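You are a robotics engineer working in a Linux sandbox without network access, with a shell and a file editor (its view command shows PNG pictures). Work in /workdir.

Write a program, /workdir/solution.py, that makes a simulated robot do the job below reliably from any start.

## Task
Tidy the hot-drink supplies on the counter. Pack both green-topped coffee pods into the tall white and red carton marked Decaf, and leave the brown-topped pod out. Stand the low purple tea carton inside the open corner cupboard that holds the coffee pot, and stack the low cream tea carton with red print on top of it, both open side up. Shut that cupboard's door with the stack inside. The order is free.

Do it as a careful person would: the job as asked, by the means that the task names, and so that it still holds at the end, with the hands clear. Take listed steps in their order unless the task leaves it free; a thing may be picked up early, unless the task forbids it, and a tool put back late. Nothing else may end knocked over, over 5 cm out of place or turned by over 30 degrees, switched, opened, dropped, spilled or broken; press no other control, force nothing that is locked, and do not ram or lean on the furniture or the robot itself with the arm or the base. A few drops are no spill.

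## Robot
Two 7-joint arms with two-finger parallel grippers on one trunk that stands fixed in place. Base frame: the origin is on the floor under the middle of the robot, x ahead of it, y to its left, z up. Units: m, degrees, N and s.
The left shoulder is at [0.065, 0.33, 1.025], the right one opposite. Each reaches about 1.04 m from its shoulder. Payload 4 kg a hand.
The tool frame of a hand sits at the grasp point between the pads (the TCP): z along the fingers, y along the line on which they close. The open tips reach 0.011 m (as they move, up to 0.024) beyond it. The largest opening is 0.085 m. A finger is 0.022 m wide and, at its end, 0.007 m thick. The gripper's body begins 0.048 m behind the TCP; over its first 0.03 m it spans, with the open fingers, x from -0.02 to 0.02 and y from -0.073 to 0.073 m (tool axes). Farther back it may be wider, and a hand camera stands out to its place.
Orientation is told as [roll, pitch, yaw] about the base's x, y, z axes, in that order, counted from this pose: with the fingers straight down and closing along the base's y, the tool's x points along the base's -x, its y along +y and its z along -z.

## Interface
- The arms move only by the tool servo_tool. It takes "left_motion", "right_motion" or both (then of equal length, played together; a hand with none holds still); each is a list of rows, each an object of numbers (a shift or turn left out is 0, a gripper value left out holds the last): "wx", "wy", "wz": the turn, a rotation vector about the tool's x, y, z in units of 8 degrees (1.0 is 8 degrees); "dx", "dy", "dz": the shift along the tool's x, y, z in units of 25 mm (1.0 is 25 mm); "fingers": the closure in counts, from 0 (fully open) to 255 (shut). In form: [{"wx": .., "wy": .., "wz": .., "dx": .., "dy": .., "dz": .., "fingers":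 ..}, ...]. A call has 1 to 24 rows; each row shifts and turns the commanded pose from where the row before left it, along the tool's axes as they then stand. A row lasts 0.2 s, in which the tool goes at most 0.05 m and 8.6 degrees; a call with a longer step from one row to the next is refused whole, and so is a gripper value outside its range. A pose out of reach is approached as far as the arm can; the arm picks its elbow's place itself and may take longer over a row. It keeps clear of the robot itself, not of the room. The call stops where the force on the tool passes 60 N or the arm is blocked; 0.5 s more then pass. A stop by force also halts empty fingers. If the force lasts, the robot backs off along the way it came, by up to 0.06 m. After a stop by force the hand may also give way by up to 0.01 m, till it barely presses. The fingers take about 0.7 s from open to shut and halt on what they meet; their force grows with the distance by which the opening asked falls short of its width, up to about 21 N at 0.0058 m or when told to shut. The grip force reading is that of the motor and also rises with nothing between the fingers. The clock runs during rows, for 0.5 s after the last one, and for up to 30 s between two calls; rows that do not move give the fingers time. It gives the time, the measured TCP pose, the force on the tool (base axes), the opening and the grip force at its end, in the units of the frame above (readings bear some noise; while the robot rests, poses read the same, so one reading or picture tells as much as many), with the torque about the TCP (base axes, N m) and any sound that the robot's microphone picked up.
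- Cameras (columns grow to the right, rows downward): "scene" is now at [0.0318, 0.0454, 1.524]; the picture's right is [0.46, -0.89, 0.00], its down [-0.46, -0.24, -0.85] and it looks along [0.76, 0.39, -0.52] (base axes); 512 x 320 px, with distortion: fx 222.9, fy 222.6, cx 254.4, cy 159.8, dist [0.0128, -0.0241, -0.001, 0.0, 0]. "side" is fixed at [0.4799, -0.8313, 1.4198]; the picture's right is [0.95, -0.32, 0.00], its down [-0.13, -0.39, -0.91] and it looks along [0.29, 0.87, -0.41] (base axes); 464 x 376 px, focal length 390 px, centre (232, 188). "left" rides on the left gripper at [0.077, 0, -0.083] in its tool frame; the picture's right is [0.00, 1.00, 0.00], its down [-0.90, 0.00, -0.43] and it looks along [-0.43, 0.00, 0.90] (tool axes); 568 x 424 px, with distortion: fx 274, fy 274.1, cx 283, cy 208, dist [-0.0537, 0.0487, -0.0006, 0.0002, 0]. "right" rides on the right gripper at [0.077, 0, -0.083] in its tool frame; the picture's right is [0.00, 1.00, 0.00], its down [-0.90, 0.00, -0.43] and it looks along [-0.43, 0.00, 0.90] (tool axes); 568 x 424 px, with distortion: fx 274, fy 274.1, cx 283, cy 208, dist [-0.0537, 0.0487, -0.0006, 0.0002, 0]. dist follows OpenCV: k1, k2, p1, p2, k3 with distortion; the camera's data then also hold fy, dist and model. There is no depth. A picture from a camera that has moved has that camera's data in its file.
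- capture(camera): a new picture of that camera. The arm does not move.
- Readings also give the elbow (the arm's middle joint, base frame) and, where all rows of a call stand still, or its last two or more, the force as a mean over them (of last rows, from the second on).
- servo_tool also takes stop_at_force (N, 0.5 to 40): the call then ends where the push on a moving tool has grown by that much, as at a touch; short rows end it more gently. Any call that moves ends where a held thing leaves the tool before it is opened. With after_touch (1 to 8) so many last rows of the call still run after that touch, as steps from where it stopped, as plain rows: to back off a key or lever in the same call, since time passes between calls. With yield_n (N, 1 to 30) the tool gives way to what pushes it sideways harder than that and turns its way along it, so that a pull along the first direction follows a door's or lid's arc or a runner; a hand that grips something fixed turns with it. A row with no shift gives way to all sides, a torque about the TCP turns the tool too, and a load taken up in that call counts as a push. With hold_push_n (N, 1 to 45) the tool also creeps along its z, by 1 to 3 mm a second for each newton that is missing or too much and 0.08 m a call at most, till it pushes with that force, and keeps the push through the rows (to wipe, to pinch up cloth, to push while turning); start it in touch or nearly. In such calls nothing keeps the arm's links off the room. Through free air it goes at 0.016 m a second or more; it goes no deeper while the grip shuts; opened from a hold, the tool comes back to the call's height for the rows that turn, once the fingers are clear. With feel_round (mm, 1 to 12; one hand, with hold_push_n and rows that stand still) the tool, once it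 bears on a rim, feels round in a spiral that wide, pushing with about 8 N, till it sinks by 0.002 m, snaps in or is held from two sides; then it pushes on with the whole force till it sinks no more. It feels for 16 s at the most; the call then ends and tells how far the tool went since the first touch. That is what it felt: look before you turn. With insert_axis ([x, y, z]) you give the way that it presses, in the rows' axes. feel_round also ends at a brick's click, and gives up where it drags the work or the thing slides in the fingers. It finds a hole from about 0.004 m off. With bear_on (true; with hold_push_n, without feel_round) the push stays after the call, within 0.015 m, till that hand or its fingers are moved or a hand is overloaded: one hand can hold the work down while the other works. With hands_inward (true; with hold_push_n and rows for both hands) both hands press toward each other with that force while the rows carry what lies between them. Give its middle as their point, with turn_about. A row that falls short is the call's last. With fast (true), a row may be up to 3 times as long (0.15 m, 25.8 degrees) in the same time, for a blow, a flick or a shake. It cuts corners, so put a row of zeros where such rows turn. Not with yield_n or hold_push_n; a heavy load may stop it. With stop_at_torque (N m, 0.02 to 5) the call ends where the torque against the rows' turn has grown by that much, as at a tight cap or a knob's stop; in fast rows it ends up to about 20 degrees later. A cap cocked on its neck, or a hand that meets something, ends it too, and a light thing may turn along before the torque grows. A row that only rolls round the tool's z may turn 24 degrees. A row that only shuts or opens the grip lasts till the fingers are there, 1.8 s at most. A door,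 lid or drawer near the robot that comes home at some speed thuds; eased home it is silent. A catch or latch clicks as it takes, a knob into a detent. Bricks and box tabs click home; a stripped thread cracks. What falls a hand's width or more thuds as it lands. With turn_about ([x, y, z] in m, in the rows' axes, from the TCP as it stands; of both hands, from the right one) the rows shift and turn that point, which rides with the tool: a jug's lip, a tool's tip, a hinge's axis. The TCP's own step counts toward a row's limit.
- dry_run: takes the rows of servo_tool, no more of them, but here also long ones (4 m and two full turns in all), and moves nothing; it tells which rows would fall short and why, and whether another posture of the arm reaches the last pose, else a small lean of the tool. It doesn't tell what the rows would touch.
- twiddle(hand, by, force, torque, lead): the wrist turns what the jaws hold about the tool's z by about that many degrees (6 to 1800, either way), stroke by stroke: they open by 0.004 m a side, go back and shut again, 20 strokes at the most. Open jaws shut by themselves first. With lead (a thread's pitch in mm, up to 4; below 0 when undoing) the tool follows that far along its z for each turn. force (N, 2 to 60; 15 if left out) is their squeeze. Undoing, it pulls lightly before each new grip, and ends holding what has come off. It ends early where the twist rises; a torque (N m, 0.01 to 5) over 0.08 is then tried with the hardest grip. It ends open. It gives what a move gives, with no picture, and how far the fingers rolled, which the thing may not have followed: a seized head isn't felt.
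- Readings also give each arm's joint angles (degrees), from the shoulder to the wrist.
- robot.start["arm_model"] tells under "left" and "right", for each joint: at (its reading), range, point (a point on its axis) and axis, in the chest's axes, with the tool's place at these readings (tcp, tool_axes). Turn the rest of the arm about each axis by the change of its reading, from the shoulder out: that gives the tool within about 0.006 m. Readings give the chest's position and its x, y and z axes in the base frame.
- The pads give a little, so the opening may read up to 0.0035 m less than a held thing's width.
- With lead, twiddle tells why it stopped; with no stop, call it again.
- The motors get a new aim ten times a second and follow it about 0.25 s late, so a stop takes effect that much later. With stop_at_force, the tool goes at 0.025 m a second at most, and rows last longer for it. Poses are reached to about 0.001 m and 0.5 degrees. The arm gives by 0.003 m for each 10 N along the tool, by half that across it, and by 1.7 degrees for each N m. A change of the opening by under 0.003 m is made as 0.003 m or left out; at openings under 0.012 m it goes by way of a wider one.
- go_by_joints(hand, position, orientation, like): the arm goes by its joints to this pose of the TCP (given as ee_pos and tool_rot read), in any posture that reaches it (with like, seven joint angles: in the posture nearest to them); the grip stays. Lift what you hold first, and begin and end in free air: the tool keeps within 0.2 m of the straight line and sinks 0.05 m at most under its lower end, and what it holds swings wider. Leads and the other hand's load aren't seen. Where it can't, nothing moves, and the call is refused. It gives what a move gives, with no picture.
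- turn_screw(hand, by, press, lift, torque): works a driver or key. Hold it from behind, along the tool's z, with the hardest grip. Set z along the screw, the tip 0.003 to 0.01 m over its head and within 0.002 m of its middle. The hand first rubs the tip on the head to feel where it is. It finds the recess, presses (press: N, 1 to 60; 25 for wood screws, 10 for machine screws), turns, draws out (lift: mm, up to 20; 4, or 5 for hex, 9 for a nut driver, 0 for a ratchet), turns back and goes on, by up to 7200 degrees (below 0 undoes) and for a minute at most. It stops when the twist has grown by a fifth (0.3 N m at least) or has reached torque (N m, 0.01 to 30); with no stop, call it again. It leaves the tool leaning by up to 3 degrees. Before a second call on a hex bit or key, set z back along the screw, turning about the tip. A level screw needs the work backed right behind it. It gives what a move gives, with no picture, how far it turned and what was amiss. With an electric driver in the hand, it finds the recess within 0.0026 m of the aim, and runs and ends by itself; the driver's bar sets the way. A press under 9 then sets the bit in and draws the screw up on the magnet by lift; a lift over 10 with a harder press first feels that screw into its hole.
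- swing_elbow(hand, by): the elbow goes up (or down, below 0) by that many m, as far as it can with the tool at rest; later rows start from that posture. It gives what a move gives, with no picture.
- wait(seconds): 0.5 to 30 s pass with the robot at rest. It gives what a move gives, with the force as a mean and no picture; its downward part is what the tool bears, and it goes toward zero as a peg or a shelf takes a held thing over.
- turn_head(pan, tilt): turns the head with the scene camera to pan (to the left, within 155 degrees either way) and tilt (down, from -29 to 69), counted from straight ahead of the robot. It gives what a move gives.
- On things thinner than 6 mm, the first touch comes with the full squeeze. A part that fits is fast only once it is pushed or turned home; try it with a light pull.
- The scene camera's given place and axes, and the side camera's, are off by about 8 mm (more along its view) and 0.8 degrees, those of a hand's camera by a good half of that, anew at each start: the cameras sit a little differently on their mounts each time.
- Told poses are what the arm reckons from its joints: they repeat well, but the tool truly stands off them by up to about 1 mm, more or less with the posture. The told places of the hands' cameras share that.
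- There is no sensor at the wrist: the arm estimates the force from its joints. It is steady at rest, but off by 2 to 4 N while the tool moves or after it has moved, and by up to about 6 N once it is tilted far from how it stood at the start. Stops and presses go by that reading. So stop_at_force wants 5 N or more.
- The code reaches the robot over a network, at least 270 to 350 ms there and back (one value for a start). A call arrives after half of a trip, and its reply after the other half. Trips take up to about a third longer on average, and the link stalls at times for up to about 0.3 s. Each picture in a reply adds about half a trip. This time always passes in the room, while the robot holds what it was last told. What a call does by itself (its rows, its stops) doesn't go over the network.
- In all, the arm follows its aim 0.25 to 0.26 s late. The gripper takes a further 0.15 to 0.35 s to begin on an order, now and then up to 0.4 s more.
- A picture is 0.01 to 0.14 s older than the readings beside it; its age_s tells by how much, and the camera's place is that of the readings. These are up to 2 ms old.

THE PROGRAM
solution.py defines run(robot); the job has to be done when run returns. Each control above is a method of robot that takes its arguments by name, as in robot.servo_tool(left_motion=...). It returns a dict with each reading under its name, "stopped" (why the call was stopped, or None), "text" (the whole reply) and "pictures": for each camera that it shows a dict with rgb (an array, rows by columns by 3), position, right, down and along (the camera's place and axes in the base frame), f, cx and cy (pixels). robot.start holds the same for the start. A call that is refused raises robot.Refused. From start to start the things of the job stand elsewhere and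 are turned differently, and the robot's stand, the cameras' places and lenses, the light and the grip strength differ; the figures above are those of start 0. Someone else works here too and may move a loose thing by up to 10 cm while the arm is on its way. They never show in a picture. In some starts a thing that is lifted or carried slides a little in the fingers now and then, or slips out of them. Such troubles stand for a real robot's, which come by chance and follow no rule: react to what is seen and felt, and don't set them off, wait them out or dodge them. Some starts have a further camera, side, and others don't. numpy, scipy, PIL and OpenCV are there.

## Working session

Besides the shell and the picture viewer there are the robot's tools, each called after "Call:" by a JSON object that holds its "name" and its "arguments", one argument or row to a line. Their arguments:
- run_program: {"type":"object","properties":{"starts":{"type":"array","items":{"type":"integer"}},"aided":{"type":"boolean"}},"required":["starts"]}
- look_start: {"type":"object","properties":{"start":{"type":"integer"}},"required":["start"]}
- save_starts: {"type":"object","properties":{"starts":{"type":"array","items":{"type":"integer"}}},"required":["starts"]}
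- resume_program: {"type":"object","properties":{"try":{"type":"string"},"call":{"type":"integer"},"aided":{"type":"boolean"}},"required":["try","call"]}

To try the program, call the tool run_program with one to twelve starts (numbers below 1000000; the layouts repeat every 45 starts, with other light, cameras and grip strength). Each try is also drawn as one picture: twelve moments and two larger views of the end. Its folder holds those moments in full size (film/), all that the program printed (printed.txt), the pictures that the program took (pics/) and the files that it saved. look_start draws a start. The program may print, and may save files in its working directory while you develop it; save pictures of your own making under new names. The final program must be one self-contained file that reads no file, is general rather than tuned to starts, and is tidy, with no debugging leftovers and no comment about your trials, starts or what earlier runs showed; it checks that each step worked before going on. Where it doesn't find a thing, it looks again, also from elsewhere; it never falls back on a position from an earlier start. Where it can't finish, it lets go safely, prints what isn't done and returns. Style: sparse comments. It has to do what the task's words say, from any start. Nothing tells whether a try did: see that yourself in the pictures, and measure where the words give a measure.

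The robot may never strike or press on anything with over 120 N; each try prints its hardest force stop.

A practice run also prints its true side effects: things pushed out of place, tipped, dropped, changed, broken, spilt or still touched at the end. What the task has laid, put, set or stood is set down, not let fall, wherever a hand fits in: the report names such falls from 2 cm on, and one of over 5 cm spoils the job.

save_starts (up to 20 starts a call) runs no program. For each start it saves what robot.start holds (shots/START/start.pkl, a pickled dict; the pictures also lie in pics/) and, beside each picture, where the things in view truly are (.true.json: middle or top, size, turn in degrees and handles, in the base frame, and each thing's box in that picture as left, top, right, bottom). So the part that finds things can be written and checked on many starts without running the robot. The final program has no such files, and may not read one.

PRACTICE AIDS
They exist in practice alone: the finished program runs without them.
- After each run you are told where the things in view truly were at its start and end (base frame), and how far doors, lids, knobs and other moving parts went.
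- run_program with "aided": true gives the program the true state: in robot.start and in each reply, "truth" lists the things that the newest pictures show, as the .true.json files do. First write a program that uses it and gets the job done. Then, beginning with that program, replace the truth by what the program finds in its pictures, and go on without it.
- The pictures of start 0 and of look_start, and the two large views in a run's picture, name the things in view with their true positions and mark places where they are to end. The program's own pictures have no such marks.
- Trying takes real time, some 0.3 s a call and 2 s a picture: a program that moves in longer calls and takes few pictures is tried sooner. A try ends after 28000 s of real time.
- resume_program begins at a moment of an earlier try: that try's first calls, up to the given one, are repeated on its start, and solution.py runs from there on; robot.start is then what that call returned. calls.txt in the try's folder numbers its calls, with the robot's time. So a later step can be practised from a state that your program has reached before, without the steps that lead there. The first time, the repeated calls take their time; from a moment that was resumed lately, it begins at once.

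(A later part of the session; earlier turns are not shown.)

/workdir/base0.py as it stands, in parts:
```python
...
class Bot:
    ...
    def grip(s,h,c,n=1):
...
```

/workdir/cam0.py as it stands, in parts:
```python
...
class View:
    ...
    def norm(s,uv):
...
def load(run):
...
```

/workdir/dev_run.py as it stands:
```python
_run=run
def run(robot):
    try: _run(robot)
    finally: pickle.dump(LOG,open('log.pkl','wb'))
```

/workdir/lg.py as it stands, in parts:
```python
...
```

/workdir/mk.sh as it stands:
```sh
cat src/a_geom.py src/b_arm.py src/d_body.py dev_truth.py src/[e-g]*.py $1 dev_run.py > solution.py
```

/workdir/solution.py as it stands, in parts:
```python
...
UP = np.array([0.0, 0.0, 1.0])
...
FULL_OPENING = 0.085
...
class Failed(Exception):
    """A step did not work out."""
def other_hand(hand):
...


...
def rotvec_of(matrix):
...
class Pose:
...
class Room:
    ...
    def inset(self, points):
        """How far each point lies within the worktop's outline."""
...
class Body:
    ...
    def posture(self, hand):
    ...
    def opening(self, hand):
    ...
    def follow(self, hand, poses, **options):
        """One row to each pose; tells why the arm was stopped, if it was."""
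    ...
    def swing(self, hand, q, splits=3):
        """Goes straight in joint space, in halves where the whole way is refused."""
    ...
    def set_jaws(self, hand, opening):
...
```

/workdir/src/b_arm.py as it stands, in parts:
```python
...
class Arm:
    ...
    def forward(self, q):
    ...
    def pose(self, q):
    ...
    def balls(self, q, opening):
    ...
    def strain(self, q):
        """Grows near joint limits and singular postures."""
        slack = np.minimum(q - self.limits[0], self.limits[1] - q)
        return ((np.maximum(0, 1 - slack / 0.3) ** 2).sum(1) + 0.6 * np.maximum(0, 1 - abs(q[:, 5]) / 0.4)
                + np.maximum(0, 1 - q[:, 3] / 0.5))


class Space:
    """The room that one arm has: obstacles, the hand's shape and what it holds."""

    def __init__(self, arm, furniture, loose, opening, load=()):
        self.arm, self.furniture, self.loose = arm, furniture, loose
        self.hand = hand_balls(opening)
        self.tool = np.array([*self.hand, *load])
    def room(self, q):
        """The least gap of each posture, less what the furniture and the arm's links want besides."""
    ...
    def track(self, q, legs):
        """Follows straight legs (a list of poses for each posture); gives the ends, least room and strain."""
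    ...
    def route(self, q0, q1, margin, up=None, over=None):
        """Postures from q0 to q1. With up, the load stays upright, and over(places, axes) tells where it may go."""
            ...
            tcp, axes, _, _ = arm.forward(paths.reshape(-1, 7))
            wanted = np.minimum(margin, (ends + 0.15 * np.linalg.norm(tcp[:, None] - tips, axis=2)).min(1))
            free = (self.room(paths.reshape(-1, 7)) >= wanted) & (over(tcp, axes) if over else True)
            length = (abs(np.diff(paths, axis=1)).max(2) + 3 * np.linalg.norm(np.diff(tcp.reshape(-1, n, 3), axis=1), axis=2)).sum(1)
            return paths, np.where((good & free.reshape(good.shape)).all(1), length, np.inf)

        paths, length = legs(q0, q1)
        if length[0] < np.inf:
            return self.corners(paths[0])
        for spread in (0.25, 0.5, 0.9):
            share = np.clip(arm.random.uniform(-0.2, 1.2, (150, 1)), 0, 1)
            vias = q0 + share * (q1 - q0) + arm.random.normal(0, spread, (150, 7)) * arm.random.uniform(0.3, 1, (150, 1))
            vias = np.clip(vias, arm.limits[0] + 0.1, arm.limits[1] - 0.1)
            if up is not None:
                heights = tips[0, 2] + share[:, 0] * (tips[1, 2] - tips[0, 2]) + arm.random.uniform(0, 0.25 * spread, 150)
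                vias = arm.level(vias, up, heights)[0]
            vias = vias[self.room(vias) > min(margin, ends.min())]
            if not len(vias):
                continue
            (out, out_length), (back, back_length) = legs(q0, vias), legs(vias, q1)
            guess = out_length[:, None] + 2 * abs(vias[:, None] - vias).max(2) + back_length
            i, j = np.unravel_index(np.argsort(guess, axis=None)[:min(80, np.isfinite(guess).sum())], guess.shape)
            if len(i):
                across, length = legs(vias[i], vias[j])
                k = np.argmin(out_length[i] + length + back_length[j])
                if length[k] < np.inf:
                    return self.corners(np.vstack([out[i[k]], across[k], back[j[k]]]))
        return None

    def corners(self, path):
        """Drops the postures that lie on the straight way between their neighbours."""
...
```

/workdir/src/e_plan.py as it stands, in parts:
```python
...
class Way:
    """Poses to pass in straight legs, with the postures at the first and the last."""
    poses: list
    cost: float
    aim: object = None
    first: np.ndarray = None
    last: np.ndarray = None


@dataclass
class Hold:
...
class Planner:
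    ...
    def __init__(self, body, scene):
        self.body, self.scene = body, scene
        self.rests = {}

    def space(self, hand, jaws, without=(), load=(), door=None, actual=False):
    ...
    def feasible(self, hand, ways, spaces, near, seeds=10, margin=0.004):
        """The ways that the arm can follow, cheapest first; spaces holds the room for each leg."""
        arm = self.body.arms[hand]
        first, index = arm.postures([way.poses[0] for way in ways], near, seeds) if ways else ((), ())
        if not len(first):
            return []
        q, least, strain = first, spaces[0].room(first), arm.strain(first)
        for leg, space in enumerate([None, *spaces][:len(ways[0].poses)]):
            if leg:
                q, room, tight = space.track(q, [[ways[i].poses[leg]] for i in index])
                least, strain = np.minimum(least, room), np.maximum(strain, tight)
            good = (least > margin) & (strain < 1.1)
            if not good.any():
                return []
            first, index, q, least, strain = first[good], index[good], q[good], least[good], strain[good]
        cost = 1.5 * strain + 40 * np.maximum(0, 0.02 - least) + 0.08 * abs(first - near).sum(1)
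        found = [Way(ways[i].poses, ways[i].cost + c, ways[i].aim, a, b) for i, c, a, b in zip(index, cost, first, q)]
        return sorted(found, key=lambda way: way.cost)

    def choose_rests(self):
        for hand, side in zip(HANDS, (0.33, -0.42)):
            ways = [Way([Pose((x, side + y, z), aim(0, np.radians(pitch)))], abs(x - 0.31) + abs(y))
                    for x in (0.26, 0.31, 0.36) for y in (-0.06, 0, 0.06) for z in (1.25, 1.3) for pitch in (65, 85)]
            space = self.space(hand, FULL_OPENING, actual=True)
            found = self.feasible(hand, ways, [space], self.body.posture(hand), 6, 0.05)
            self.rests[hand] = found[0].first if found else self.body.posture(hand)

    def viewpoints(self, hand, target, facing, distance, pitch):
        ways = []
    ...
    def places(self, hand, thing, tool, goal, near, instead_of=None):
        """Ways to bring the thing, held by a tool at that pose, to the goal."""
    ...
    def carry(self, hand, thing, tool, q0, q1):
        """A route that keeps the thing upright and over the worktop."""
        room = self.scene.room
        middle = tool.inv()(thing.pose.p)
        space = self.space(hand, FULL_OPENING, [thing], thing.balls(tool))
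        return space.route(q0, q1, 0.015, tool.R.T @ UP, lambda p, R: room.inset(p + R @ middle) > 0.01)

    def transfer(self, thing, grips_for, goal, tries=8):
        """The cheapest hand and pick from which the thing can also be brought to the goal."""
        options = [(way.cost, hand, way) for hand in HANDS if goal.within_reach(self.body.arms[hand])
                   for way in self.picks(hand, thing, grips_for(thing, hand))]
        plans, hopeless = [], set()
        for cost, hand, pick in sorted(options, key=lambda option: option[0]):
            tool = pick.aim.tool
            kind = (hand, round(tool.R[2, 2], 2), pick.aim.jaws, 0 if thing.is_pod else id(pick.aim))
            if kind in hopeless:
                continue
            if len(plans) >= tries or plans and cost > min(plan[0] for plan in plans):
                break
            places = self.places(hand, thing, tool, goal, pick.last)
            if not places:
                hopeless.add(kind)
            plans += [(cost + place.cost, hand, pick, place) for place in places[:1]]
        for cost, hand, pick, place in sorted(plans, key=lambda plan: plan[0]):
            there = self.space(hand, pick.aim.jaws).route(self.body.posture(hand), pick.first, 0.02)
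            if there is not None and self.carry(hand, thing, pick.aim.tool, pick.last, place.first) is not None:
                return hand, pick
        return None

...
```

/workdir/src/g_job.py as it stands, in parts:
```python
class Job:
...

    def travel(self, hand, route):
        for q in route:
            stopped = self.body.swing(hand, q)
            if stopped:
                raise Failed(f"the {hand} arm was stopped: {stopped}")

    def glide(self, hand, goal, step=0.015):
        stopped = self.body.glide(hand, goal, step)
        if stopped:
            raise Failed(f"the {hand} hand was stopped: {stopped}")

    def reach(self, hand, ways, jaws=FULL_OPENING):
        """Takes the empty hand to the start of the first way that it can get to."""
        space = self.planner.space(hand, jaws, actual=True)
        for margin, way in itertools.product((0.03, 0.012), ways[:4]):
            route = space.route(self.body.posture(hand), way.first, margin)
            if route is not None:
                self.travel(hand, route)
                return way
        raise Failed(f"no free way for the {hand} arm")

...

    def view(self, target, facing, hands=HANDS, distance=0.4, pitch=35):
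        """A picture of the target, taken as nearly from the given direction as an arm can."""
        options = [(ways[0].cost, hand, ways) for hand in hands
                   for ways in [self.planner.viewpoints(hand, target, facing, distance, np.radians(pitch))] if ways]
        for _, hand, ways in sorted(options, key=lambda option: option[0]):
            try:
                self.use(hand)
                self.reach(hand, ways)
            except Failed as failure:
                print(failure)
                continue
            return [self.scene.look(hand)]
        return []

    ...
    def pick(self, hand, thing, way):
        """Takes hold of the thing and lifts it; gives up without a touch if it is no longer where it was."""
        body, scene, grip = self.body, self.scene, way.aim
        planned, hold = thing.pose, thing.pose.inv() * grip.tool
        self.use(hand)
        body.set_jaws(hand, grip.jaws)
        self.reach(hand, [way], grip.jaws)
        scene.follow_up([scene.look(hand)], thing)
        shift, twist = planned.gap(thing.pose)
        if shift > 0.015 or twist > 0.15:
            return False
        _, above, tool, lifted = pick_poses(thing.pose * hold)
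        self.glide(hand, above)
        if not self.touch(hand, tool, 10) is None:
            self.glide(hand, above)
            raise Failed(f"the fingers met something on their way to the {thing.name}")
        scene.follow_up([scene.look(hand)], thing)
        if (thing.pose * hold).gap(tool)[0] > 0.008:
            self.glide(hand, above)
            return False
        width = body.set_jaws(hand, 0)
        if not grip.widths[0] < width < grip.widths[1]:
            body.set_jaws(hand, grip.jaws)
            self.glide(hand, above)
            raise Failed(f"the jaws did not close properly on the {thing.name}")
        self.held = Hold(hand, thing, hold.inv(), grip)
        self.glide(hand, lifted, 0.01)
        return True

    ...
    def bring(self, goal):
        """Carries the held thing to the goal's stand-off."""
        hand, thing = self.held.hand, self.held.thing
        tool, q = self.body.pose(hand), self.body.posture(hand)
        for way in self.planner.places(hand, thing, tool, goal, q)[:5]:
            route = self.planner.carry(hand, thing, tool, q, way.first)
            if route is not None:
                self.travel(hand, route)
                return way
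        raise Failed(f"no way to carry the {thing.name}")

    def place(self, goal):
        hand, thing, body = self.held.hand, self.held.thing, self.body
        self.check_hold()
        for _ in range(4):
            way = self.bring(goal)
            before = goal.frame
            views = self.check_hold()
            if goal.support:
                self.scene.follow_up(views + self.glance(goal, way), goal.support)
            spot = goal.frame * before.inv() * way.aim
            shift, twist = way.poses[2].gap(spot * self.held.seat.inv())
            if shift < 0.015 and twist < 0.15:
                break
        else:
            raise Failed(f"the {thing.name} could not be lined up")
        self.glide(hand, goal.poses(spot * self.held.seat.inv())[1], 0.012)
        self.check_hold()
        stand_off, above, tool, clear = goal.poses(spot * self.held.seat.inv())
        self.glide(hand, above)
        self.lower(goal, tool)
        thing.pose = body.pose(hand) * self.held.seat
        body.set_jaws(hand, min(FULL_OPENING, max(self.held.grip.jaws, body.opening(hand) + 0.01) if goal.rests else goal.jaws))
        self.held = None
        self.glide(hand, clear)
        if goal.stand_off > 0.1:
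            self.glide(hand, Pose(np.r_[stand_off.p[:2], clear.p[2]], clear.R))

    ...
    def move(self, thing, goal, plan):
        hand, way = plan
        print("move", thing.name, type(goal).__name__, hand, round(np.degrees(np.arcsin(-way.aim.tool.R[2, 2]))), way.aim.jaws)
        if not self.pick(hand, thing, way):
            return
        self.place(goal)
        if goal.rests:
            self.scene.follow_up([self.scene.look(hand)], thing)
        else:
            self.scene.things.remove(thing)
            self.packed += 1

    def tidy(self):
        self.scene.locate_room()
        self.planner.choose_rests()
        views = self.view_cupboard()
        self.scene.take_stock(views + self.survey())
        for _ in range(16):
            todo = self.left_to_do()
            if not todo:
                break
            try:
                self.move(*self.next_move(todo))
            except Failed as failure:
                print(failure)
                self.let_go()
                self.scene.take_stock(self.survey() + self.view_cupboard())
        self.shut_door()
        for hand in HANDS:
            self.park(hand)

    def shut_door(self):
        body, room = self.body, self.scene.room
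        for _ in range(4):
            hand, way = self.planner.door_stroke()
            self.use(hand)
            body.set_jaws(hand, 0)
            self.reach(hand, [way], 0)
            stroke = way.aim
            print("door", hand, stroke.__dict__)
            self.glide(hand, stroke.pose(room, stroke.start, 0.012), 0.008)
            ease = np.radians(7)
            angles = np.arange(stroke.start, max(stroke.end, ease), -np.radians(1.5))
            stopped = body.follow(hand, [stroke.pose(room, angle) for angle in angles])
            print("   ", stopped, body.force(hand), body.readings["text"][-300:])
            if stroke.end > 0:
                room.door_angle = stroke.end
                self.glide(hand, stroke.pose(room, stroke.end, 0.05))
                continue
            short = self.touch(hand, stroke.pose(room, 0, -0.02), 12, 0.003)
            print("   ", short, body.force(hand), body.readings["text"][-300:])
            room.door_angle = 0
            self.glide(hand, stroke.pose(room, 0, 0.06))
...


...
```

```bash
cd /workdir; python - <<'E'
s=open('src/b_arm.py').read()
s=s.replace("            return self.corners(paths[0])\n","            return paths[0]\n").replace("return self.corners(np.vstack([out[i[k]], across[k], back[j[k]]]))","return np.vstack([out[i[k]], across[k], back[j[k]]])")
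s=s.replace('''                + np.maximum(0, 1 - q[:, 3] / 0.5))''','''                + np.maximum(0, 1 - q[:, 3] / 0.5))

    def trace(self, path, shift, angle):
        """The tool's poses along a path of postures, in even steps."""
        p, R, _, _ = self.forward(path)
        twists = np.linalg.norm(rotvec_of(R[:-1].transpose(0, 2, 1) @ R[1:]), axis=1)
        gone = np.r_[0, np.maximum(np.linalg.norm(np.diff(p, axis=0), axis=1) / shift, twists / angle).cumsum()]
        marks = np.linspace(0, gone[-1], int(gone[-1]) + 2)[1:]
        return [Pose(*pose) for pose in zip(*self.forward(np.transpose([np.interp(marks, gone, joint) for joint in path.T]))[:2])]''')
s=s.replace("vias = np.clip(vias, arm.limits[0] + 0.1, arm.limits[1] - 0.1)","vias = np.clip(vias, arm.limits[0] + 0.3, arm.limits[1] - 0.3)")
open('src/b_arm.py','w').write(s)

s=open('src/e_plan.py').read()
s=s.replace('''    first: np.ndarray = None
    last: np.ndarray = None
''','''    first: np.ndarray = None
    last: np.ndarray = None
    spaces: list = None
    margin: float = 0.0
''')
s=s.replace("Way(ways[i].poses, ways[i].cost + c, ways[i].aim, a, b) for","Way(ways[i].poses, ways[i].cost + c, ways[i].aim, a, b, spaces, margin)\n                 for")
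s=s.replace('''    def choose_rests(self):''','''    def works_from(self, hand, way, q):
        """Whether the way can also be followed from this posture at its first pose."""
        found = self.feasible(hand, [way], way.spaces, q, 1, 0.6 * way.margin)
        return bool(found) and abs(found[0].first - q).max() < 0.1

    def choose_rests(self):''')
s=s.replace('''            self.rests[hand] = found[0].first if found else self.body.posture(hand)
''','''            self.rests[hand] = found[0].first if found else self.body.posture(hand)
            self.parkings[hand] = found[:1]
''').replace("        self.rests = {}\n","        self.rests, self.parkings = {}, {}\n")
s=s.replace('''        space = self.space(hand, FULL_OPENING, [thing], thing.balls(tool))
        return space.route(q0, q1, 0.015, tool.R.T @ UP, lambda p, R: room.inset(p + R @ middle) > 0.01)''','''        space = self.space(hand, FULL_OPENING, [thing], thing.balls(tool))
        return space, space.route(q0, q1, 0.015, tool.R.T @ UP, lambda p, R: room.inset(p + R @ middle) > 0.01)''')
s=s.replace("pick.last, place.first) is not None","pick.last, place.first)[1] is not None")
open('src/e_plan.py','w').write(s)

s=open('src/g_job.py').read()
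a=s.index("    def travel(");b=s.index("    def glide(")
s=s[:a]+'''    def travel(self, hand, way, space, path, by_joints):
        """Leads the hand along the path if the arm can trail after it, else goes joint by joint."""
        body, trace = self.body, space.arm.trace(path, 0.022, 0.09)
        end, least, strain = space.track(path[:1], [trace])
        wanted = min(0.02, space.room(path).min() - 0.004)
        if not by_joints and least[0] > wanted and strain[0] < 1 and self.planner.works_from(hand, way, end[0]):
            stopped = body.follow(hand, trace)
            print("      servo", len(trace), np.degrees(abs(body.posture(hand) - end[0]).max()).round(), stopped)
        else:
            for q in space.corners(path):
                stopped = body.swing(hand, q)
                print("      joints", np.degrees(abs(body.posture(hand) - q).max()).round(), stopped)
                if stopped or abs(body.posture(hand) - q).max() > 0.25:
                    break
        if stopped and "nothing moved" not in stopped:
            raise Failed(f"the {hand} arm was stopped: {stopped}")
        return self.planner.works_from(hand, way, body.posture(hand))

'''+s[b:]
a=s.index("    def reach(");b=s.index("    def view(")
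s=s[:a]+'''    def reach(self, hand, ways):
        """Takes the empty hand to the start of the first way that it can get to."""
        space, tries = self.planner.space(hand, self.body.opening(hand), actual=True), 0
        for way, margin in itertools.product(ways[:4], (0.03, 0.02, 0.012)):
            path = space.route(self.body.posture(hand), way.first, margin)
            if path is not None:
                if self.travel(hand, way, space, path, tries % 2):
                    return way
                tries += 1
        raise Failed(f"no free way for the {hand} arm")

    def park(self, hand):
        """Tells whether the arm had to move."""
        planner = self.planner
        if not planner.parkings[hand] or abs(self.body.posture(hand) - planner.rests[hand]).max() < 0.05:
            return False
        self.reach(hand, planner.parkings[hand])
        planner.rests[hand] = self.body.posture(hand)
        return True

    def use(self, hand):
        return self.park(other_hand(hand))

'''+s[b:]
s=s.replace("self.reach(hand, [way], grip.jaws)","self.reach(hand, [way])").replace("self.reach(hand, [way], 0)","self.reach(hand, [way])")
s=s.replace('''        self.use(hand)
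        body.set_jaws(hand, grip.jaws)
''','''        body.set_jaws(hand, grip.jaws)
''')
s=s.replace('''        if not self.pick(hand, thing, way):
            return
''','''        if self.use(hand) or not self.pick(hand, thing, way):
            return
''')
a=s.index("        tool, q = self.body.pose(hand), self.body.posture(hand)\n        for way in self.planner.places");b=s.index("    def place(")
s=s[:a]+'''        tries = 0
        for way in self.planner.places(hand, thing, self.body.pose(hand), goal, self.body.posture(hand))[:5]:
            thing.pose = self.body.pose(hand) * self.held.seat
            space, path = self.planner.carry(hand, thing, self.body.pose(hand), self.body.posture(hand), way.first)
            if path is not None:
                if self.travel(hand, way, space, path, tries % 2):
                    return way
                tries += 1
        raise Failed(f"no way to carry the {thing.name}")

'''+s[b:]
s=s.replace("for _ in range(16):","for _ in range(24):")
open('src/g_job.py','w').write(s)
E
sh mk.sh; python -c "
import ast;ast.parse(open('solution.py').read())"; grep -n "while" solution.py
```

```text
411:        while i < len(path) - 1:
```

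Call:
{"name": "run_program", "arguments": {
  "starts": [0,5,24],
  "aided": true
}}

```text
start 0: the program ran to its end; ended at 397 s after 154 calls; force stops 0; side effects: none; picture: runs/015_start0/film.png
truly, at the start (base frame, m): decaf coffee pod middle [0.687, -0.118, 0.91], turned 13.0 degrees; coffee pod box middle [0.941, -0.315, 0.965], turned 25.0 degrees; decaf coffee pod middle [0.631, -0.248, 0.91], turned -51.0 degrees; tea box middle [0.838, -0.057, 0.929], turned -175.0 degrees; appliance garage top [0.807, 0.824, 0.91], turned -45.0 degrees; tea box middle [0.653, 0.056, 0.929], turned -121.0 degrees; appliance garage door middle [0.388, 0.685, 1.098], turned to 95.0 degrees (shut 0.0, open 95.0)
truly, at the end (base frame, m): decaf coffee pod middle [0.933, -0.324, 0.913], turned 20.0 degrees; coffee pod box middle [0.941, -0.315, 0.965], turned 25.0 degrees; decaf coffee pod middle [0.95, -0.298, 0.952], turned -54.0 degrees; tea box middle [0.786, 0.724, 0.947], turned -123.0 degrees; appliance garage top [0.807, 0.824, 0.91], turned -45.0 degrees; tea box middle [0.786, 0.724, 1.028], turned -123.0 degrees; appliance garage door middle [0.666, 0.683, 1.098], turned to -0.0 degrees (shut 0.0, open 95.0); microwave stop button middle [0.332, 0.647, 1.385], slid to -0.0 (shut 0.0, open 0.002); microwave start button middle [0.376, 0.647, 1.385], slid to -0.0 (shut 0.0, open 0.002); microwave time dial middle [0.354, 0.638, 1.507], turned to 0.0 degrees (shut 0.0, open 330.0)
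truly, parts that move: appliance garage door turns from 0 (shut) to 95 (open) degrees: 95 at the start, -0 to 95 on the way, -0 at the end; microwave stop button slides from 0 (shut) to 2 (open) mm: -0 at the start, -0 to -0 on the way, -0 at the end; microwave start button slides from 0 (shut) to 2 (open) mm: -0 at the start, -0 to -0 on the way, -0 at the end; microwave time dial turns from 0 (shut) to 330 (open) degrees: 0 at the start, 0 to 0 on the way, 0 at the end; corner cabinet drawer slides from 0 (shut) to 380 (open) mm: 0 at the start, 0 to 0 on the way, 0 at the end; mug cabinet door turns from 0 (shut) to 100 (open) degrees: 0 at the start, 0 to 0 on the way, 0 at the end; utensil cabinet top drawer slides from 0 (shut) to 390 (open) mm: 0 at the start, 0 to 0 on the way, 0 at the end; gas range front left knob turns from 0 (shut) to 160 (open) degrees: 0 at the start, 0 to 0 on the way, 0 at the end
the commanded pose is now the measured one
      servo 29 0.0 None
      servo 21 1.0 None
      servo 8 0.0 None
      servo 22 0.0 None
      servo 27 0.0 None
      servo 14 0.0 None
      servo 9 1.0 None
      servo 7 35.0 None
      servo 24 10.0 None
      servo 21 1.0 None
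      servo 8 1.0 None
   t=203 green pod off by [ 0.106  0.095 -0.043] 0.0 tilt 180
   t=203 green pod off by [0. 0. 0.] 0.0 tilt 180
   t=203 green pod off by [0. 0. 0.] 0.0 tilt 180
   t=203 green pod off by [0. 0. 0.] 0.0 tilt 180
   t=203 green pod off by [0. 0. 0.] 0.0 tilt 180
   t=203 green pod off by [0. 0. 0.] 0.0 tilt 180
   t=203 green pod off by [0. 0. 0.] 0.0 tilt 180
   t=203 green pod off by [0. 0. 0.] 0.0 tilt 180
move green pod IntoDecaf right 38 0.078
      servo 15 1.0 None
move green pod IntoDecaf right 38 0.078
      servo 28 1.0 None
   t=219 green pod off by [0. 0. 0.] 0.0 tilt 180
   t=224 green pod off by [0. 0. 0.] 0.0 tilt 180
   t=229 green pod off by [ 0.0002 -0.001  -0.0002] 0.1 tilt 180
      servo 13 1.0 None
   t=233 green pod off by [-0.0003  0.0001 -0.0007] 0.3 tilt 178
   t=233 green pod off by [0. 0. 0.] 0.0 tilt 178
   t=236 green pod off by [ 0.0001 -0.0004  0.0007] 0.3 tilt 179
   lower 5 None
move purple carton OnShelf left 39 0.085
      servo 31 11.0 None
move purple carton OnShelf left 39 0.085
      servo 32 1.0 None
      servo 29 1.0 None
   lower 5 0.006111476266379826
move cream carton OnPurple left 32 0.085
      servo 27 1.0 None
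      servo 25 1.0 None
   t=335 cream carton off by [ 0.013 -0.014  0.   ] 28.0 tilt 0
   lower 5 0.00986356933366415
      joints 2.0 None
      joints 1.0 None
      joints 2.0 None
door left {'start': np.float64(1.6580627893946132), 'end': 0, 'radius': 0.34, 'height': 1.12, 'pitch': 0.65, 'roll': 0, 'slants': [1.2, 0]}
    None [ 0.6  3.  -0.5] oint angles: [-110.9, 32.7, -147.2, 77.3, 33.1, 105.8, -21.4]
right_elbow: [-0.0361, -0.5338, 1.3811]
left joints allow a turn about the tool's z of: [250.0, -190.0]
chest position: [-0.0002, 0.0001, 1.0248]
chest axes: [[1.0, 0.0, 0.0], [0.0, 1.0, 0.0], [0.0, 0.0, 1.0]]
head pan, tilt: [27.3, 31.3]
    0.01611809187407401 [-2.4  0.2  3.4] ition: [-0.0002, 0.0001, 1.0248]
chest axes: [[1.0, 0.0, 0.0], [0.0, 1.0, 0.0], [0.0, 0.0, 1.0]]
head pan, tilt: [27.3, 31.3]
heard: click
stopped in row 20 (left hand): the force on the tool changed by as much as was asked; the commanded pose now lies on the row's line, as far along as the tool got
      servo 22 2.0 None

start 5: the program crashed; ended at 641 s after 280 calls; force stops 0; side effects: none; picture: runs/015_start5/film.png
truly, at the start (base frame, m): decaf coffee pod middle [0.702, 0.016, 0.91], turned 72.0 degrees; coffee pod box middle [0.873, -0.327, 0.965], turned -31.0 degrees; decaf coffee pod middle [0.57, -0.126, 0.91], turned 54.0 degrees; tea box middle [0.903, 0.026, 0.929], turned -76.0 degrees; appliance garage top [0.807, 0.775, 0.91], turned -45.0 degrees; tea box middle [0.592, 0.173, 0.929], turned -145.0 degrees; appliance garage door middle [0.388, 0.635, 1.098], turned to 95.0 degrees (shut 0.0, open 95.0); gas range front left knob middle [0.505, -0.533, 0.803], turned to 0.0 degrees (shut 0.0, open 160.0)
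truly, at the end (base frame, m): decaf coffee pod middle [0.858, -0.331, 0.913], turned 48.0 degrees; coffee pod box middle [0.873, -0.327, 0.965], turned -31.0 degrees; decaf coffee pod middle [0.891, -0.32, 0.949], turned -136.0 degrees; tea box middle [0.785, 0.676, 0.947], turned 33.0 degrees; appliance garage top [0.807, 0.775, 0.91], turned -45.0 degrees; tea box middle [0.785, 0.676, 1.028], turned -148.0 degrees; appliance garage door middle [0.388, 0.635, 1.098], turned to 95.0 degrees (shut 0.0, open 95.0); corner cabinet drawer middle [0.517, 0.559, 0.766], slid to 0.0 (shut 0.0, open 0.38); microwave start button middle [0.375, 0.597, 1.385], slid to -0.0 (shut 0.0, open 0.002); microwave stop button middle [0.331, 0.597, 1.385], slid to -0.0 (shut 0.0, open 0.002); coffee pot middle [0.814, 0.868, 1.008], turned -90.0 degrees
truly, parts that move: appliance garage door turns from 0 (shut) to 95 (open) degrees: 95 at the start, 95 to 95 on the way, 95 at the end; gas range front left knob turns from 0 (shut) to 160 (open) degrees: 0 at the start, 0 to 0 on the way, 0 at the end; corner cabinet drawer slides from 0 (shut) to 380 (open) mm: 0 at the start, 0 to 0 on the way, 0 at the end; utensil cabinet top drawer slides from 0 (shut) to 390 (open) mm: 0 at the start, 0 to 0 on the way, 0 at the end; microwave door turns from 0 (shut) to 100 (open) degrees: 0 at the start, 0 to 0 on the way, 0 at the end; utensil cabinet middle drawer slides from 0 (shut) to 390 (open) mm: 0 at the start, 0 to 0 on the way, 0 at the end; microwave start button slides from 0 (shut) to 2 (open) mm: -0 at the start, -0 to -0 on the way, -0 at the end; microwave stop button slides from 0 (shut) to 2 (open) mm: -0 at the start, -0 to -0 on the way, -0 at the end
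 0.0 None
      servo 8 0.0 None
   t=431 cream carton off by [-0.015  0.033 -0.045] 1.0 tilt 0
move cream carton OnPurple left 32 0.085
      servo 15 1.0 None
   t=448 cream carton off by [-0.0036 -0.0043 -0.0221] 1.0 tilt 22
no way to carry the cream carton
   t=448 cream carton off by [0. 0. 0.] 0.0 tilt 22
      servo 2 0.0 None
   t=450 cream carton off by [0.0004 0.0006 0.0005] 0.2 tilt 22
   t=452 cream carton off by [-0.0002  0.0002 -0.    ] 0.1 tilt 22
   lower 5 None
      servo 13 5.0 None
      servo 8 1.0 None
      servo 15 3.0 None
      servo 14 1.0 None
      servo 23 0.0 None
      servo 21 1.0 None
      servo 8 1.0 None
      servo 16 2.0 None
      servo 20 1.0 None
      servo 8 1.0 None
   t=505 cream carton off by [0.0035 0.0014 0.0072] 0.3 tilt 0
move cream carton OnPurple left 32 0.085
      servo 14 1.0 None
      servo 25 36.0 stopped in row 6 (left hand): the held thing left the tool; the commanded pose is now the measured one
the left arm was stopped: stopped in row 6 (left hand): the held thing left the tool; the commanded pose is now the measured one
      joints 3.0 None
      joints 1.0 None
      servo 8 1.0 None
      joints 3.0 None
      servo 14 0.0 None
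      servo 23 1.0 None
      servo 21 1.0 None
      servo 8 1.0 None
      servo 17 0.0 None
      servo 24 0.0 None
      servo 8 1.0 None
   t=574 cream carton off by [-0.019  0.061 -0.044] 7.0 tilt 0
move cream carton OnPurple left 32 0.085
      servo 11 1.0 None
      joints 3.0 None
      joints 3.0 None
      joints 12.0 None
      joints 4.0 None
      joints 3.0 None
      joints 0.0 None
      joints 0.0 None
      joints 0.0 None
   t=619 cream carton off by [-0.016  0.015  0.   ] 29.0 tilt 1
   lower 5 0.010111717288884518
Traceback (most recent call last):
  File "solution.py", line 1169, in run
    try: _run(robot)
         ~~~~^^^^^^^
  File "solution.py", line 1166, in run
    Job(robot).tidy()
    ~~~~~~~~~~~~~~~^^
  File "solution.py", line 1136, in tidy
    self.shut_door()
    ~~~~~~~~~~~~~~^^
  File "solution.py", line 1146, in shut_door
    self.reach(hand, [way])
    ~~~~~~~~~~^^^^^^^^^^^^^
  File "solution.py", line 911, in reach
    raise Failed(f"no free way for the {hand} arm")
<run_path>.Failed: no free way for the left arm

start 24: the program ran to its end; ended at 288 s after 118 calls; force stops 0; side effects: tea box broken; tea box broken; picture: runs/015_start24/film.png
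truly, at the start (base frame, m): decaf coffee pod middle [0.539, -0.468, 0.91], turned 49.0 degrees; coffee pod box middle [0.459, -0.739, 0.965], turned -173.0 degrees; decaf coffee pod middle [0.296, -0.55, 0.91], turned 86.0 degrees; tea box middle [0.735, -0.486, 0.929], turned -86.0 degrees; appliance garage top [1.047, -0.022, 0.91], turned -90.0 degrees; tea box middle [0.381, -0.395, 0.929], turned -142.0 degrees; appliance garage door middle [0.653, 0.175, 1.098], turned to 95.0 degrees (shut 0.0, open 95.0); microwave stop button middle [0.586, 0.188, 1.385], slid to -0.0 (shut 0.0, open 0.002); microwave start button middle [0.617, 0.157, 1.385], slid to -0.0 (shut 0.0, open 0.002); dark roast coffee pod middle [0.34, -0.662, 0.91], turned -135.0 degrees
truly, at the end (base frame, m): decaf coffee pod middle [0.451, -0.747, 0.913], turned 57.0 degrees; coffee pod box middle [0.46, -0.739, 0.965], turned -173.0 degrees; decaf coffee pod middle [0.464, -0.735, 0.952], turned 140.0 degrees; tea box middle [0.961, -0.077, 0.947], turned -11.0 degrees; appliance garage top [1.047, -0.022, 0.91], turned -90.0 degrees; tea box middle [0.961, -0.077, 1.028], turned 169.0 degrees; appliance garage door middle [0.848, -0.023, 1.098], turned to -0.0 degrees (shut 0.0, open 95.0); microwave door middle [0.415, 0.381, 1.5], turned to 0.0 degrees (shut 0.0, open 100.0); microwave turntable middle [0.549, 0.503, 1.378], turned to 0.0 degrees (shut 0.0, open 90.0); microwave stop button middle [0.586, 0.188, 1.385], slid to -0.0 (shut 0.0, open 0.002); microwave start button middle [0.617, 0.157, 1.385], slid to -0.0 (shut 0.0, open 0.002); microwave time dial middle [0.595, 0.166, 1.507], turned to 0.0 degrees (shut 0.0, open 330.0)
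truly, parts that move: appliance garage door turns from 0 (shut) to 95 (open) degrees: 95 at the start, -0 to 95 on the way, -0 at the end; microwave stop button slides from 0 (shut) to 2 (open) mm: -0 at the start, -0 to -0 on the way, -0 at the end; microwave start button slides from 0 (shut) to 2 (open) mm: -0 at the start, -0 to -0 on the way, -0 at the end; microwave door turns from 0 (shut) to 100 (open) degrees: 0 at the start, 0 to 0 on the way, 0 at the end; microwave turntable turns from 0 (shut) to 90 (open) degrees: 0 at the start, 0 to 0 on the way, 0 at the end; corner cabinet drawer slides from 0 (shut) to 380 (open) mm: 0 at the start, 0 to 0 on the way, 0 at the end; utensil cabinet top drawer slides from 0 (shut) to 390 (open) mm: 0 at the start, 0 to 0 on the way, 0 at the end; gas range front left knob turns from 0 (shut) to 160 (open) degrees: 0 at the start, 0 to 0 on the way, 0 at the end
      joints 1.0 None
      joints 1.0 None
      joints 2.0 None
      joints 8.0 None
      servo 14 25.0 None
      joints 0.0 None
      servo 17 1.0 None
      servo 8 1.0 None
      servo 11 2.0 None
      servo 14 0.0 None
      servo 7 0.0 None
      servo 29 1.0 None
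[('green', array([ 0.539, -0.468,  0.91 ])), ('decaf', array([ 0.459, -0.739,  0.965])), ('green', array([ 0.296, -0.55 ,  0.91 ])), ('purple', array([ 0.735, -0.486,  0.929])), ('cream', array([ 0.381, -0.395,  0.929])), ('brown', array([ 0.34 , -0.662,  0.91 ]))]
move green pod IntoDecaf right 48 0.078
      servo 24 0.0 None
      servo 15 0.0 None
   lower 5 None
move green pod IntoDecaf right 60 0.078
      servo 19 1.0 None
      servo 17 1.0 None
   lower 5 None
move purple carton OnShelf right 32 0.085
      servo 57 1.0 None
      servo 25 1.0 None
   lower 5 0.005375872022285997
move cream carton OnPurple right 25 0.085
      servo 35 7.0 None
      joints 1.0 None
      joints 1.0 None
      joints 1.0 None
      joints 2.0 None
      joints 8.0 None
      joints 2.0 None
      joints 4.0 None
      joints 5.0 None
   lower 5 0.010412012293500418
      joints 1.0 None
      joints 0.0 None
      joints 3.0 None
      servo 26 1.0 None
door left {'start': np.float64(1.6580627893946132), 'end': 0, 'radius': 0.34, 'height': 1.12, 'pitch': 0.65, 'roll': -1.57, 'slants': [1.2, -0.45]}
    None [0.8 0.  1. ] ight_joint angles: [-33.7, -17.2, 2.0, 77.9, -14.0, 98.4, 31.2]
right_elbow: [-0.047, -0.2661, 1.4269]
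left joints allow a turn about the tool's z of: [300.0, -50.0]
chest position: [0.0001, 0.0001, 1.0249]
chest axes: [[1.0, 0.0, 0.0], [0.0, 1.0, 0.0], [0.0, 0.0, 1.0]]
head pan, tilt: [-11.1, 36.6]
    0.015364143873087415 [-2.3  1.2  0.4] : [-0.0, 0.0001, 1.0249]
chest axes: [[1.0, 0.0, 0.0001], [0.0, 1.0, 0.0], [-0.0001, 0.0, 1.0]]
head pan, tilt: [-11.1, 36.6]
heard: click
stopped in row 20 (left hand): the force on the tool changed by as much as was asked; the commanded pose now lies on the row's line, as far along as the tool got
      servo 37 2.0 None
```

```bash
cd /workdir; cat > t8.py <<'E'
import pickle,sys,numpy as np
for run in sys.argv[1:]:
    L=pickle.load(open(run+'/log.pkl','rb'));print(run)
    for i,(c,r) in enumerate(L):
        A=r['args'];h=A.get('hand') or ('left' if 'left_motion' in A else 'right')
        if c=='servo_tool' and A[h+'_motion'][0].get('fingers')==255: print('  ',i,h,'t',r['t'],'op',r[h+'_opening'],'ff',r[h+'_finger_force'],'next',L[i+1][1].get(h+'_opening'),L[i+1][1].get(h+'_finger_force'),[l for l in r['text'].split('\n') if 'heard' in l])
        elif r.get('stopped') and 'left the tool' in r['stopped'] or 'heard' in r['text']: print('  ',i,h,'t',r.get('t'),r.get(h+'_ee_pos'),r.get(h+'_opening'),(r['stopped'] or '')[:60],[l for l in r['text'].split('\n') if 'heard' in l])
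E
python t8.py runs/009_start0 runs/015_start0 runs/015_start5 runs/015_start24; grep -v "servo\|joints" runs/015_start5/printed.txt | cut -c1-150 | head -40
```

```text
runs/009_start0
   26 right t 77.1 op 0.0485 ff 20.8 next 0.0485 20.8 []
   38 right t 97.3 [0.9362, -0.3112, 1.0628] 0.0621  ['heard: thud']
   46 right t 113.6 op 0.0485 ff 20.8 next 0.0485 20.5 []
   58 right t 132.7 [0.9371, -0.3139, 1.065] 0.0624  ['heard: thud']
   67 left t 153.5 op 0.0621 ff 18.7 next 0.0615 18.5 []
   88 left t 195.0 op 0.0639 ff 20.2 next 0.0639 19.7 []
   91 left t 199.8 [0.7098, 0.2035, 1.0311] 0.0411 stopped (left hand): the held thing left the tool; the comma []
   119 left t 258.7 op 0.0636 ff 20.6 next 0.0636 19.8 []
   137 left t 294.3 op 0.0 ff 15.9 next 0.0 15.4 []
runs/015_start0
   33 right t 99.7 op 0.0485 ff 20.5 next 0.0485 20.6 []
   42 right t 118.3 [0.9363, -0.3159, 1.066] 0.0621  ['heard: thud']
   50 right t 135.8 op 0.0485 ff 21.2 next 0.0485 20.4 []
   53 right t 140.0 [0.7128, -0.2714, 1.0134] 0.0332 stopped in row 5 (right hand): the held thing left the tool; []
   84 right t 226.7 op 0.0376 ff 21.1 next 0.0376 20.4 []
   93 right t 242.3 [0.9376, -0.3151, 1.0643] 0.0621  ['heard: thud']
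   104 left t 274.2 op 0.0621 ff 18.7 next 0.0621 18.4 []
   125 left t 319.0 op 0.0639 ff 20.5 next 0.0639 19.4 []
   142 left t 356.7 op 0.0 ff 17.1 next 0.0 17.1 []
   150 left t 389.6 [0.7489, 0.553, 1.1198] 0.0 stopped in row 20 (left hand): the force on the tool changed ['heard: click']
runs/015_start5
   30 right t 79.2 op 0.048 ff 33.5 next 0.048 33.4 []
   39 right t 95.5 [0.8706, -0.3285, 1.0647] 0.0624  ['heard: thud']
   47 right t 112.5 op 0.0483 ff 33.7 next 0.0483 33.4 []
   56 right t 128.0 [0.871, -0.33, 1.0663] 0.0621  ['heard: thud']
   67 left t 157.9 op 0.0019 ff 27.9 next 0.0019 28.1 []
   70 left t 163.1 [0.6863, 0.0227, 0.999] 0.0 stopped in row 10 (left hand): the held thing left the tool; []
   101 left t 244.8 op 0.0595 ff 31.1 next 0.0595 29.9 []
   122 left t 288.2 op 0.0627 ff 30.7 next 0.0627 26.4 []
   161 left t 380.4 op 0.0624 ff 31.9 next 0.0624 31.6 []
   164 left t 384.6 [0.6681, 0.2661, 1.0139] 0.0141 stopped in row 5 (left hand): the held thing left the tool;  []
   190 left t 445.3 op 0.0614 ff 32.3 next 0.0614 32.4 []
   226 left t 519.2 op 0.0614 ff 33.0 next 0.0614 32.5 []
   229 left t 524.5 [0.6594, 0.3746, 1.0045] 0.0 stopped in row 6 (left hand): the held thing left the tool;  []
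   256 left t 588.1 op 0.0614 ff 33.2 next 0.0611 33.7 []
[('green', array([0.702, 0.016, 0.91 ])), ('decaf', array([ 0.873, -0.327,  0.965])), ('green', array([ 0.57 , -0.126,  0.91 ])), ('purple', array([0.
move green pod IntoDecaf right 48 0.078
   lower 5 None
move green pod IntoDecaf right 48 0.078
   lower 5 None
move purple carton OnWorktop left 45 0.04
move purple carton OnWorktop left 45 0.04
   t=160 purple carton off by [ 0.0017 -0.0027  0.0098] 0.7 tilt 8
the left arm was stopped: stopped in row 10 (left hand): the held thing left the tool; the commanded pose is now the measured one
   t=213 purple carton off by [-0.113 -0.039 -0.054] 26.0 tilt 0
move purple carton OnShelf left 39 0.085
move purple carton OnShelf left 55 0.085
   t=255 purple carton off by [ 0.0001 -0.0006 -0.0037] 0.3 tilt 5
   t=259 purple carton off by [ 0.0007 -0.0016 -0.0004] 0.1 tilt 4
   lower 5 0.007930982805747132
move cream carton OnPurple left 32 0.085
   t=291 cream carton off by [-0.0044 -0.0048 -0.0208] 0.1 tilt 22
no way to carry the cream carton
   t=291 cream carton off by [0. 0. 0.] 0.0 tilt 22
   t=294 cream carton off by [ 0.      0.0001 -0.0004] 0.1 tilt 22
   t=295 cream carton off by [-0.0004 -0.0004  0.    ] 0.1 tilt 22
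   lower 5 0.030302117382492538
   lower 8 None
   t=366 cream carton off by [0.0041 0.0027 0.0077] 0.2 tilt 0
move cream carton OnPurple left 32 0.085
the left arm was stopped: stopped in row 5 (left hand): the held thing left the tool; the commanded pose is now the measured one
   t=431 cream carton off by [-0.015  0.033 -0.045] 1.0 tilt 0
move cream carton OnPurple left 32 0.085
   t=448 cream carton off by [-0.0036 -0.0043 -0.0221] 1.0 tilt 22
no way to carry the cream carton
   t=448 cream carton off by [0. 0. 0.] 0.0 tilt 22
   t=450 cream carton off by [0.0004 0.0006 0.0005] 0.2 tilt 22
   t=452 cream carton off by [-0.0002  0.0002 -0.    ] 0.1 tilt 22
   lower 5 None
   t=505 cream carton off by [0.0035 0.0014 0.0072] 0.3 tilt 0
move cream carton OnPurple left 32 0.085
the left arm was stopped: stopped in row 6 (left hand): the held thing left the tool; the commanded pose is now the measured one
   t=574 cream carton off by [-0.019  0.061 -0.044] 7.0 tilt 0
move cream carton OnPurple left 32 0.085
   t=619 cream carton off by [-0.016  0.015  0.   ] 29.0 tilt 1Traceback (most recent call last):
  File "/workdir/t8.py", line 6, in <module>
    if c=='servo_tool' and A[h+'_motion'][0].get('fingers')==255: print('  ',i,h,'t',r['t'],'op',r[h+'_opening'],'ff',r[h+'_finger_force'],'next',L[i+1][1].get(h+'_opening'),L[i+1][1].get(h+'_finger_force'),[l for l in r['text'].split('\n') if 'heard' in l])
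                                                                                                                                                  ~^^^^^
IndexError: list index out of range
```

```bash
cd /workdir; sed -i "s/L\[i+1\]/L[min(i+1,len(L)-1)]/g" t8.py; python t8.py runs/015_start24; python lg.py runs/015_start5 120 127 tea;  python lg.py runs/015_start5 159 166 tea; python lg.py runs/015_start5 188 194 tea; python lg.py runs/015_start24 60 112 | grep servo | cut -c1-150
```

```text
runs/015_start24
   27 right t 70.6 op 0.048 ff 34.0 next 0.048 33.6 []
   36 right t 85.9 [0.457, -0.7367, 1.0668] 0.062  ['heard: thud']
   44 right t 103.9 op 0.048 ff 33.6 next 0.048 33.3 []
   53 right t 120.0 [0.457, -0.7375, 1.0671] 0.062  ['heard: thud']
   63 right t 147.5 op 0.0592 ff 28.3 next 0.0592 28.0 ['heard: crack']
   84 right t 193.9 op 0.0601 ff 30.0 next 0.0601 30.2 ['heard: crack']
   107 left t 247.6 op 0.0 ff 27.4 next 0.0 26.9 []
   114 left t 276.1 [0.8178, -0.1733, 1.121] 0.0 stopped in row 20 (left hand): the force on the tool changed ['heard: click']
120 servo left t=286 [0.5561, 0.1477, 0.9472] F[2.1, -1.6, 1.8] op0.0848  [([0.785, 0.676, 0.947], 33.0, 0), ([0.592, 0.173, 0.929], -145.0, 0)]
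121 captu left t=0 [([0.785, 0.676, 0.947], 33.0, 0), ([0.592, 0.173, 0.929], -145.0, 0)]
122 servo left t=288 [0.5558, 0.1474, 0.9474] F[1.8, -2.2, 1.6] op0.0627  [([0.785, 0.676, 0.947], 33.0, 0), ([0.593, 0.172, 0.929], -145.0, 0)]
123 servo left t=291 [0.5562, 0.1474, 0.9918] F[2.9, -1.5, -1.9] op0.0627  [([0.785, 0.676, 0.947], 33.0, 0), ([0.588, 0.168, 0.953], -145.0, 22)]
124 captu left t=0 [([0.785, 0.676, 0.947], 33.0, 0), ([0.588, 0.168, 0.953], -145.0, 22)]
125 captu left t=0 [([0.785, 0.676, 0.947], 33.0, 0), ([0.588, 0.168, 0.953], -145.0, 22)]
126 servo left t=294 [0.6335, 0.1691, 1.0082] F[2.1, -1.1, -2.6] op0.0627  [([0.785, 0.676, 0.947], 33.0, 0), ([0.667, 0.187, 0.969], -150.0, 22)]
159 servo left t=378 [0.6509, 0.1753, 0.9472] F[2.3, -1.1, -0.1] op0.0851  [([0.785, 0.676, 0.947], 33.0, 0), ([0.688, 0.198, 0.929], -150.0, 0)]
160 captu left t=0 [([0.785, 0.676, 0.947], 33.0, 0), ([0.688, 0.198, 0.929], -150.0, 0)]
161 servo left t=380 [0.6505, 0.1753, 0.9475] F[1.8, -1.2, 1.3] op0.0624  [([0.785, 0.676, 0.947], 33.0, 0), ([0.69, 0.197, 0.929], -150.0, 0)]
162 servo left t=382 [0.6486, 0.1761, 0.9926] F[2.9, -1.1, -4.1] op0.0624  [([0.785, 0.676, 0.947], 33.0, 0), ([0.688, 0.198, 0.974], -150.0, 1)]
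163 captu left t=0 [([0.785, 0.676, 0.947], 33.0, 0), ([0.688, 0.197, 0.974], -150.0, 1)]
164 servo left t=385 [0.6681, 0.2661, 1.0139] F[1.8, -0.2, -0.6] op0.0141 stopped in row 5 (left hand): the held thing left the tool; the comman [([0.785, 0.676, 0.947], 33.0, 0), ([0.673, 0.23, 0.929], -151.0, 0)]
165 servo left t=387 [0.6684, 0.2664, 1.0135] F[1.8, -0.6, -0.5] op0.0851  [([0.785, 0.676, 0.947], 33.0, 0), ([0.673, 0.23, 0.929], -151.0, 0)]
188 servo left t=443 [0.6338, 0.2087, 0.9473] F[3.3, -0.2, -0.6] op0.0851  [([0.785, 0.676, 0.947], 33.0, 0), ([0.673, 0.23, 0.929], -151.0, 0)]
189 captu left t=0 [([0.785, 0.676, 0.947], 33.0, 0), ([0.673, 0.23, 0.929], -151.0, 0)]
190 servo left t=445 [0.6334, 0.2088, 0.9478] F[3.7, -0.8, -0.8] op0.0614  [([0.785, 0.676, 0.947], 33.0, 0), ([0.673, 0.23, 0.929], -151.0, 0)]
191 servo left t=448 [0.634, 0.209, 0.9923] F[2.5, -1.1, -0.5] op0.0614  [([0.785, 0.676, 0.947], 33.0, 0), ([0.669, 0.226, 0.952], -152.0, 22)]
192 captu left t=0 [([0.785, 0.676, 0.947], 33.0, 0), ([0.669, 0.226, 0.952], -152.0, 22)]
193 captu left t=0 [([0.785, 0.676, 0.947], 33.0, 0), ([0.669, 0.226, 0.952], -152.0, 22)]
60 servo right t=142 [0.7328, -0.4416, 1.0025] F[0.4, -2.0, 0.9] op0.0853 
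61 servo right t=145 [0.7314, -0.4429, 0.9466] F[0.0, -2.1, 0.0] op0.0853 
63 servo right t=148 [0.7319, -0.442, 0.9477] F[0.0, -0.5, 2.2] op0.0592 
64 servo right t=149 [0.7309, -0.4432, 0.9911] F[0.0, -2.2, -1.7] op0.0592 
66 servo right t=157 [0.7117, -0.0363, 1.0126] F[0.5, 1.7, -4.8] op0.0592 
67 servo right t=158 [0.7311, -0.0304, 1.0067] F[-0.1, 1.1, -3.1] op0.0592 
69 servo right t=162 [0.918, -0.0674, 0.9979] F[0.5, 1.7, -2.9] op0.0592 
71 servo right t=164 [0.9175, -0.0685, 0.9961] F[0.9, 1.4, -3.9] op0.0592 
72 servo right t=167 [0.917, -0.0675, 0.9662] F[1.3, 2.2, -0.9] op0.0592 stopped in row 9 (right hand): the force on the tool changed by as muc
73 servo right t=168 [0.9169, -0.0686, 0.9662] F[0.7, 1.5, -1.5] op0.0853 
74 servo right t=170 [0.8969, -0.0638, 1.0339] F[-0.1, 1.7, -1.4] op0.0853 
75 servo right t=174 [0.7308, -0.0311, 1.0327] F[0.7, 0.0, -2.3] op0.0853 
77 servo right t=177 [0.7313, -0.031, 1.0328] F[1.2, 0.5, -2.0] op0.0853 
78 servo right t=183 [0.5037, -0.3172, 1.0614] F[1.2, 0.9, -1.4] op0.0853 
79 servo right t=186 [0.313, -0.443, 1.022] F[3.8, 3.7, -2.9] op0.0853 
81 servo right t=188 [0.3471, -0.4224, 1.0009] F[1.1, 3.5, -2.5] op0.0853 
82 servo right t=191 [0.3469, -0.4217, 0.948] F[1.4, 3.6, -1.1] op0.0853 
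84 servo right t=194 [0.3463, -0.4224, 0.9487] F[1.1, 2.2, 3.2] op0.0601 
85 servo right t=196 [0.347, -0.4208, 0.9911] F[2.8, 3.3, -5.2] op0.0601 
96 servo right t=219 [0.9172, -0.0676, 1.0724] F[0.1, 3.0, -4.4] op0.0601 
98 servo right t=221 [0.9174, -0.0686, 1.0723] F[1.0, 2.1, -4.1] op0.0601 
99 servo right t=224 [0.9175, -0.0682, 1.0478] F[1.7, 1.1, -2.2] op0.0601 stopped in row 9 (right hand): the force on the tool changed by as muc
100 servo right t=225 [0.9174, -0.0685, 1.0483] F[0.4, 1.1, -3.4] op0.0853 
101 servo right t=227 [0.8979, -0.0647, 1.1103] F[0.6, 1.5, -2.4] op0.0853 
102 servo right t=231 [0.731, -0.0329, 1.1107] F[1.8, 0.5, -1.6] op0.0853 
107 servo left t=248 [0.2598, 0.3297, 1.3004] F[-0.1, 0.1, 0.8] op0.0 
108 servo left t=254 [0.4676, 0.2586, 1.104] F[-0.2, 0.2, -0.1] op0.0 
109 servo left t=255 [0.5083, 0.2582, 1.12] F[1.1, 0.2, 0.2] op0.0 
110 servo left t=257 [0.5043, 0.2304, 1.1201] F[-0.2, -0.4, -0.2] op0.0 
111 servo left t=263 [0.5327, 0.0222, 1.1192] F[0.0, 1.0, -0.2] op0.0 
```

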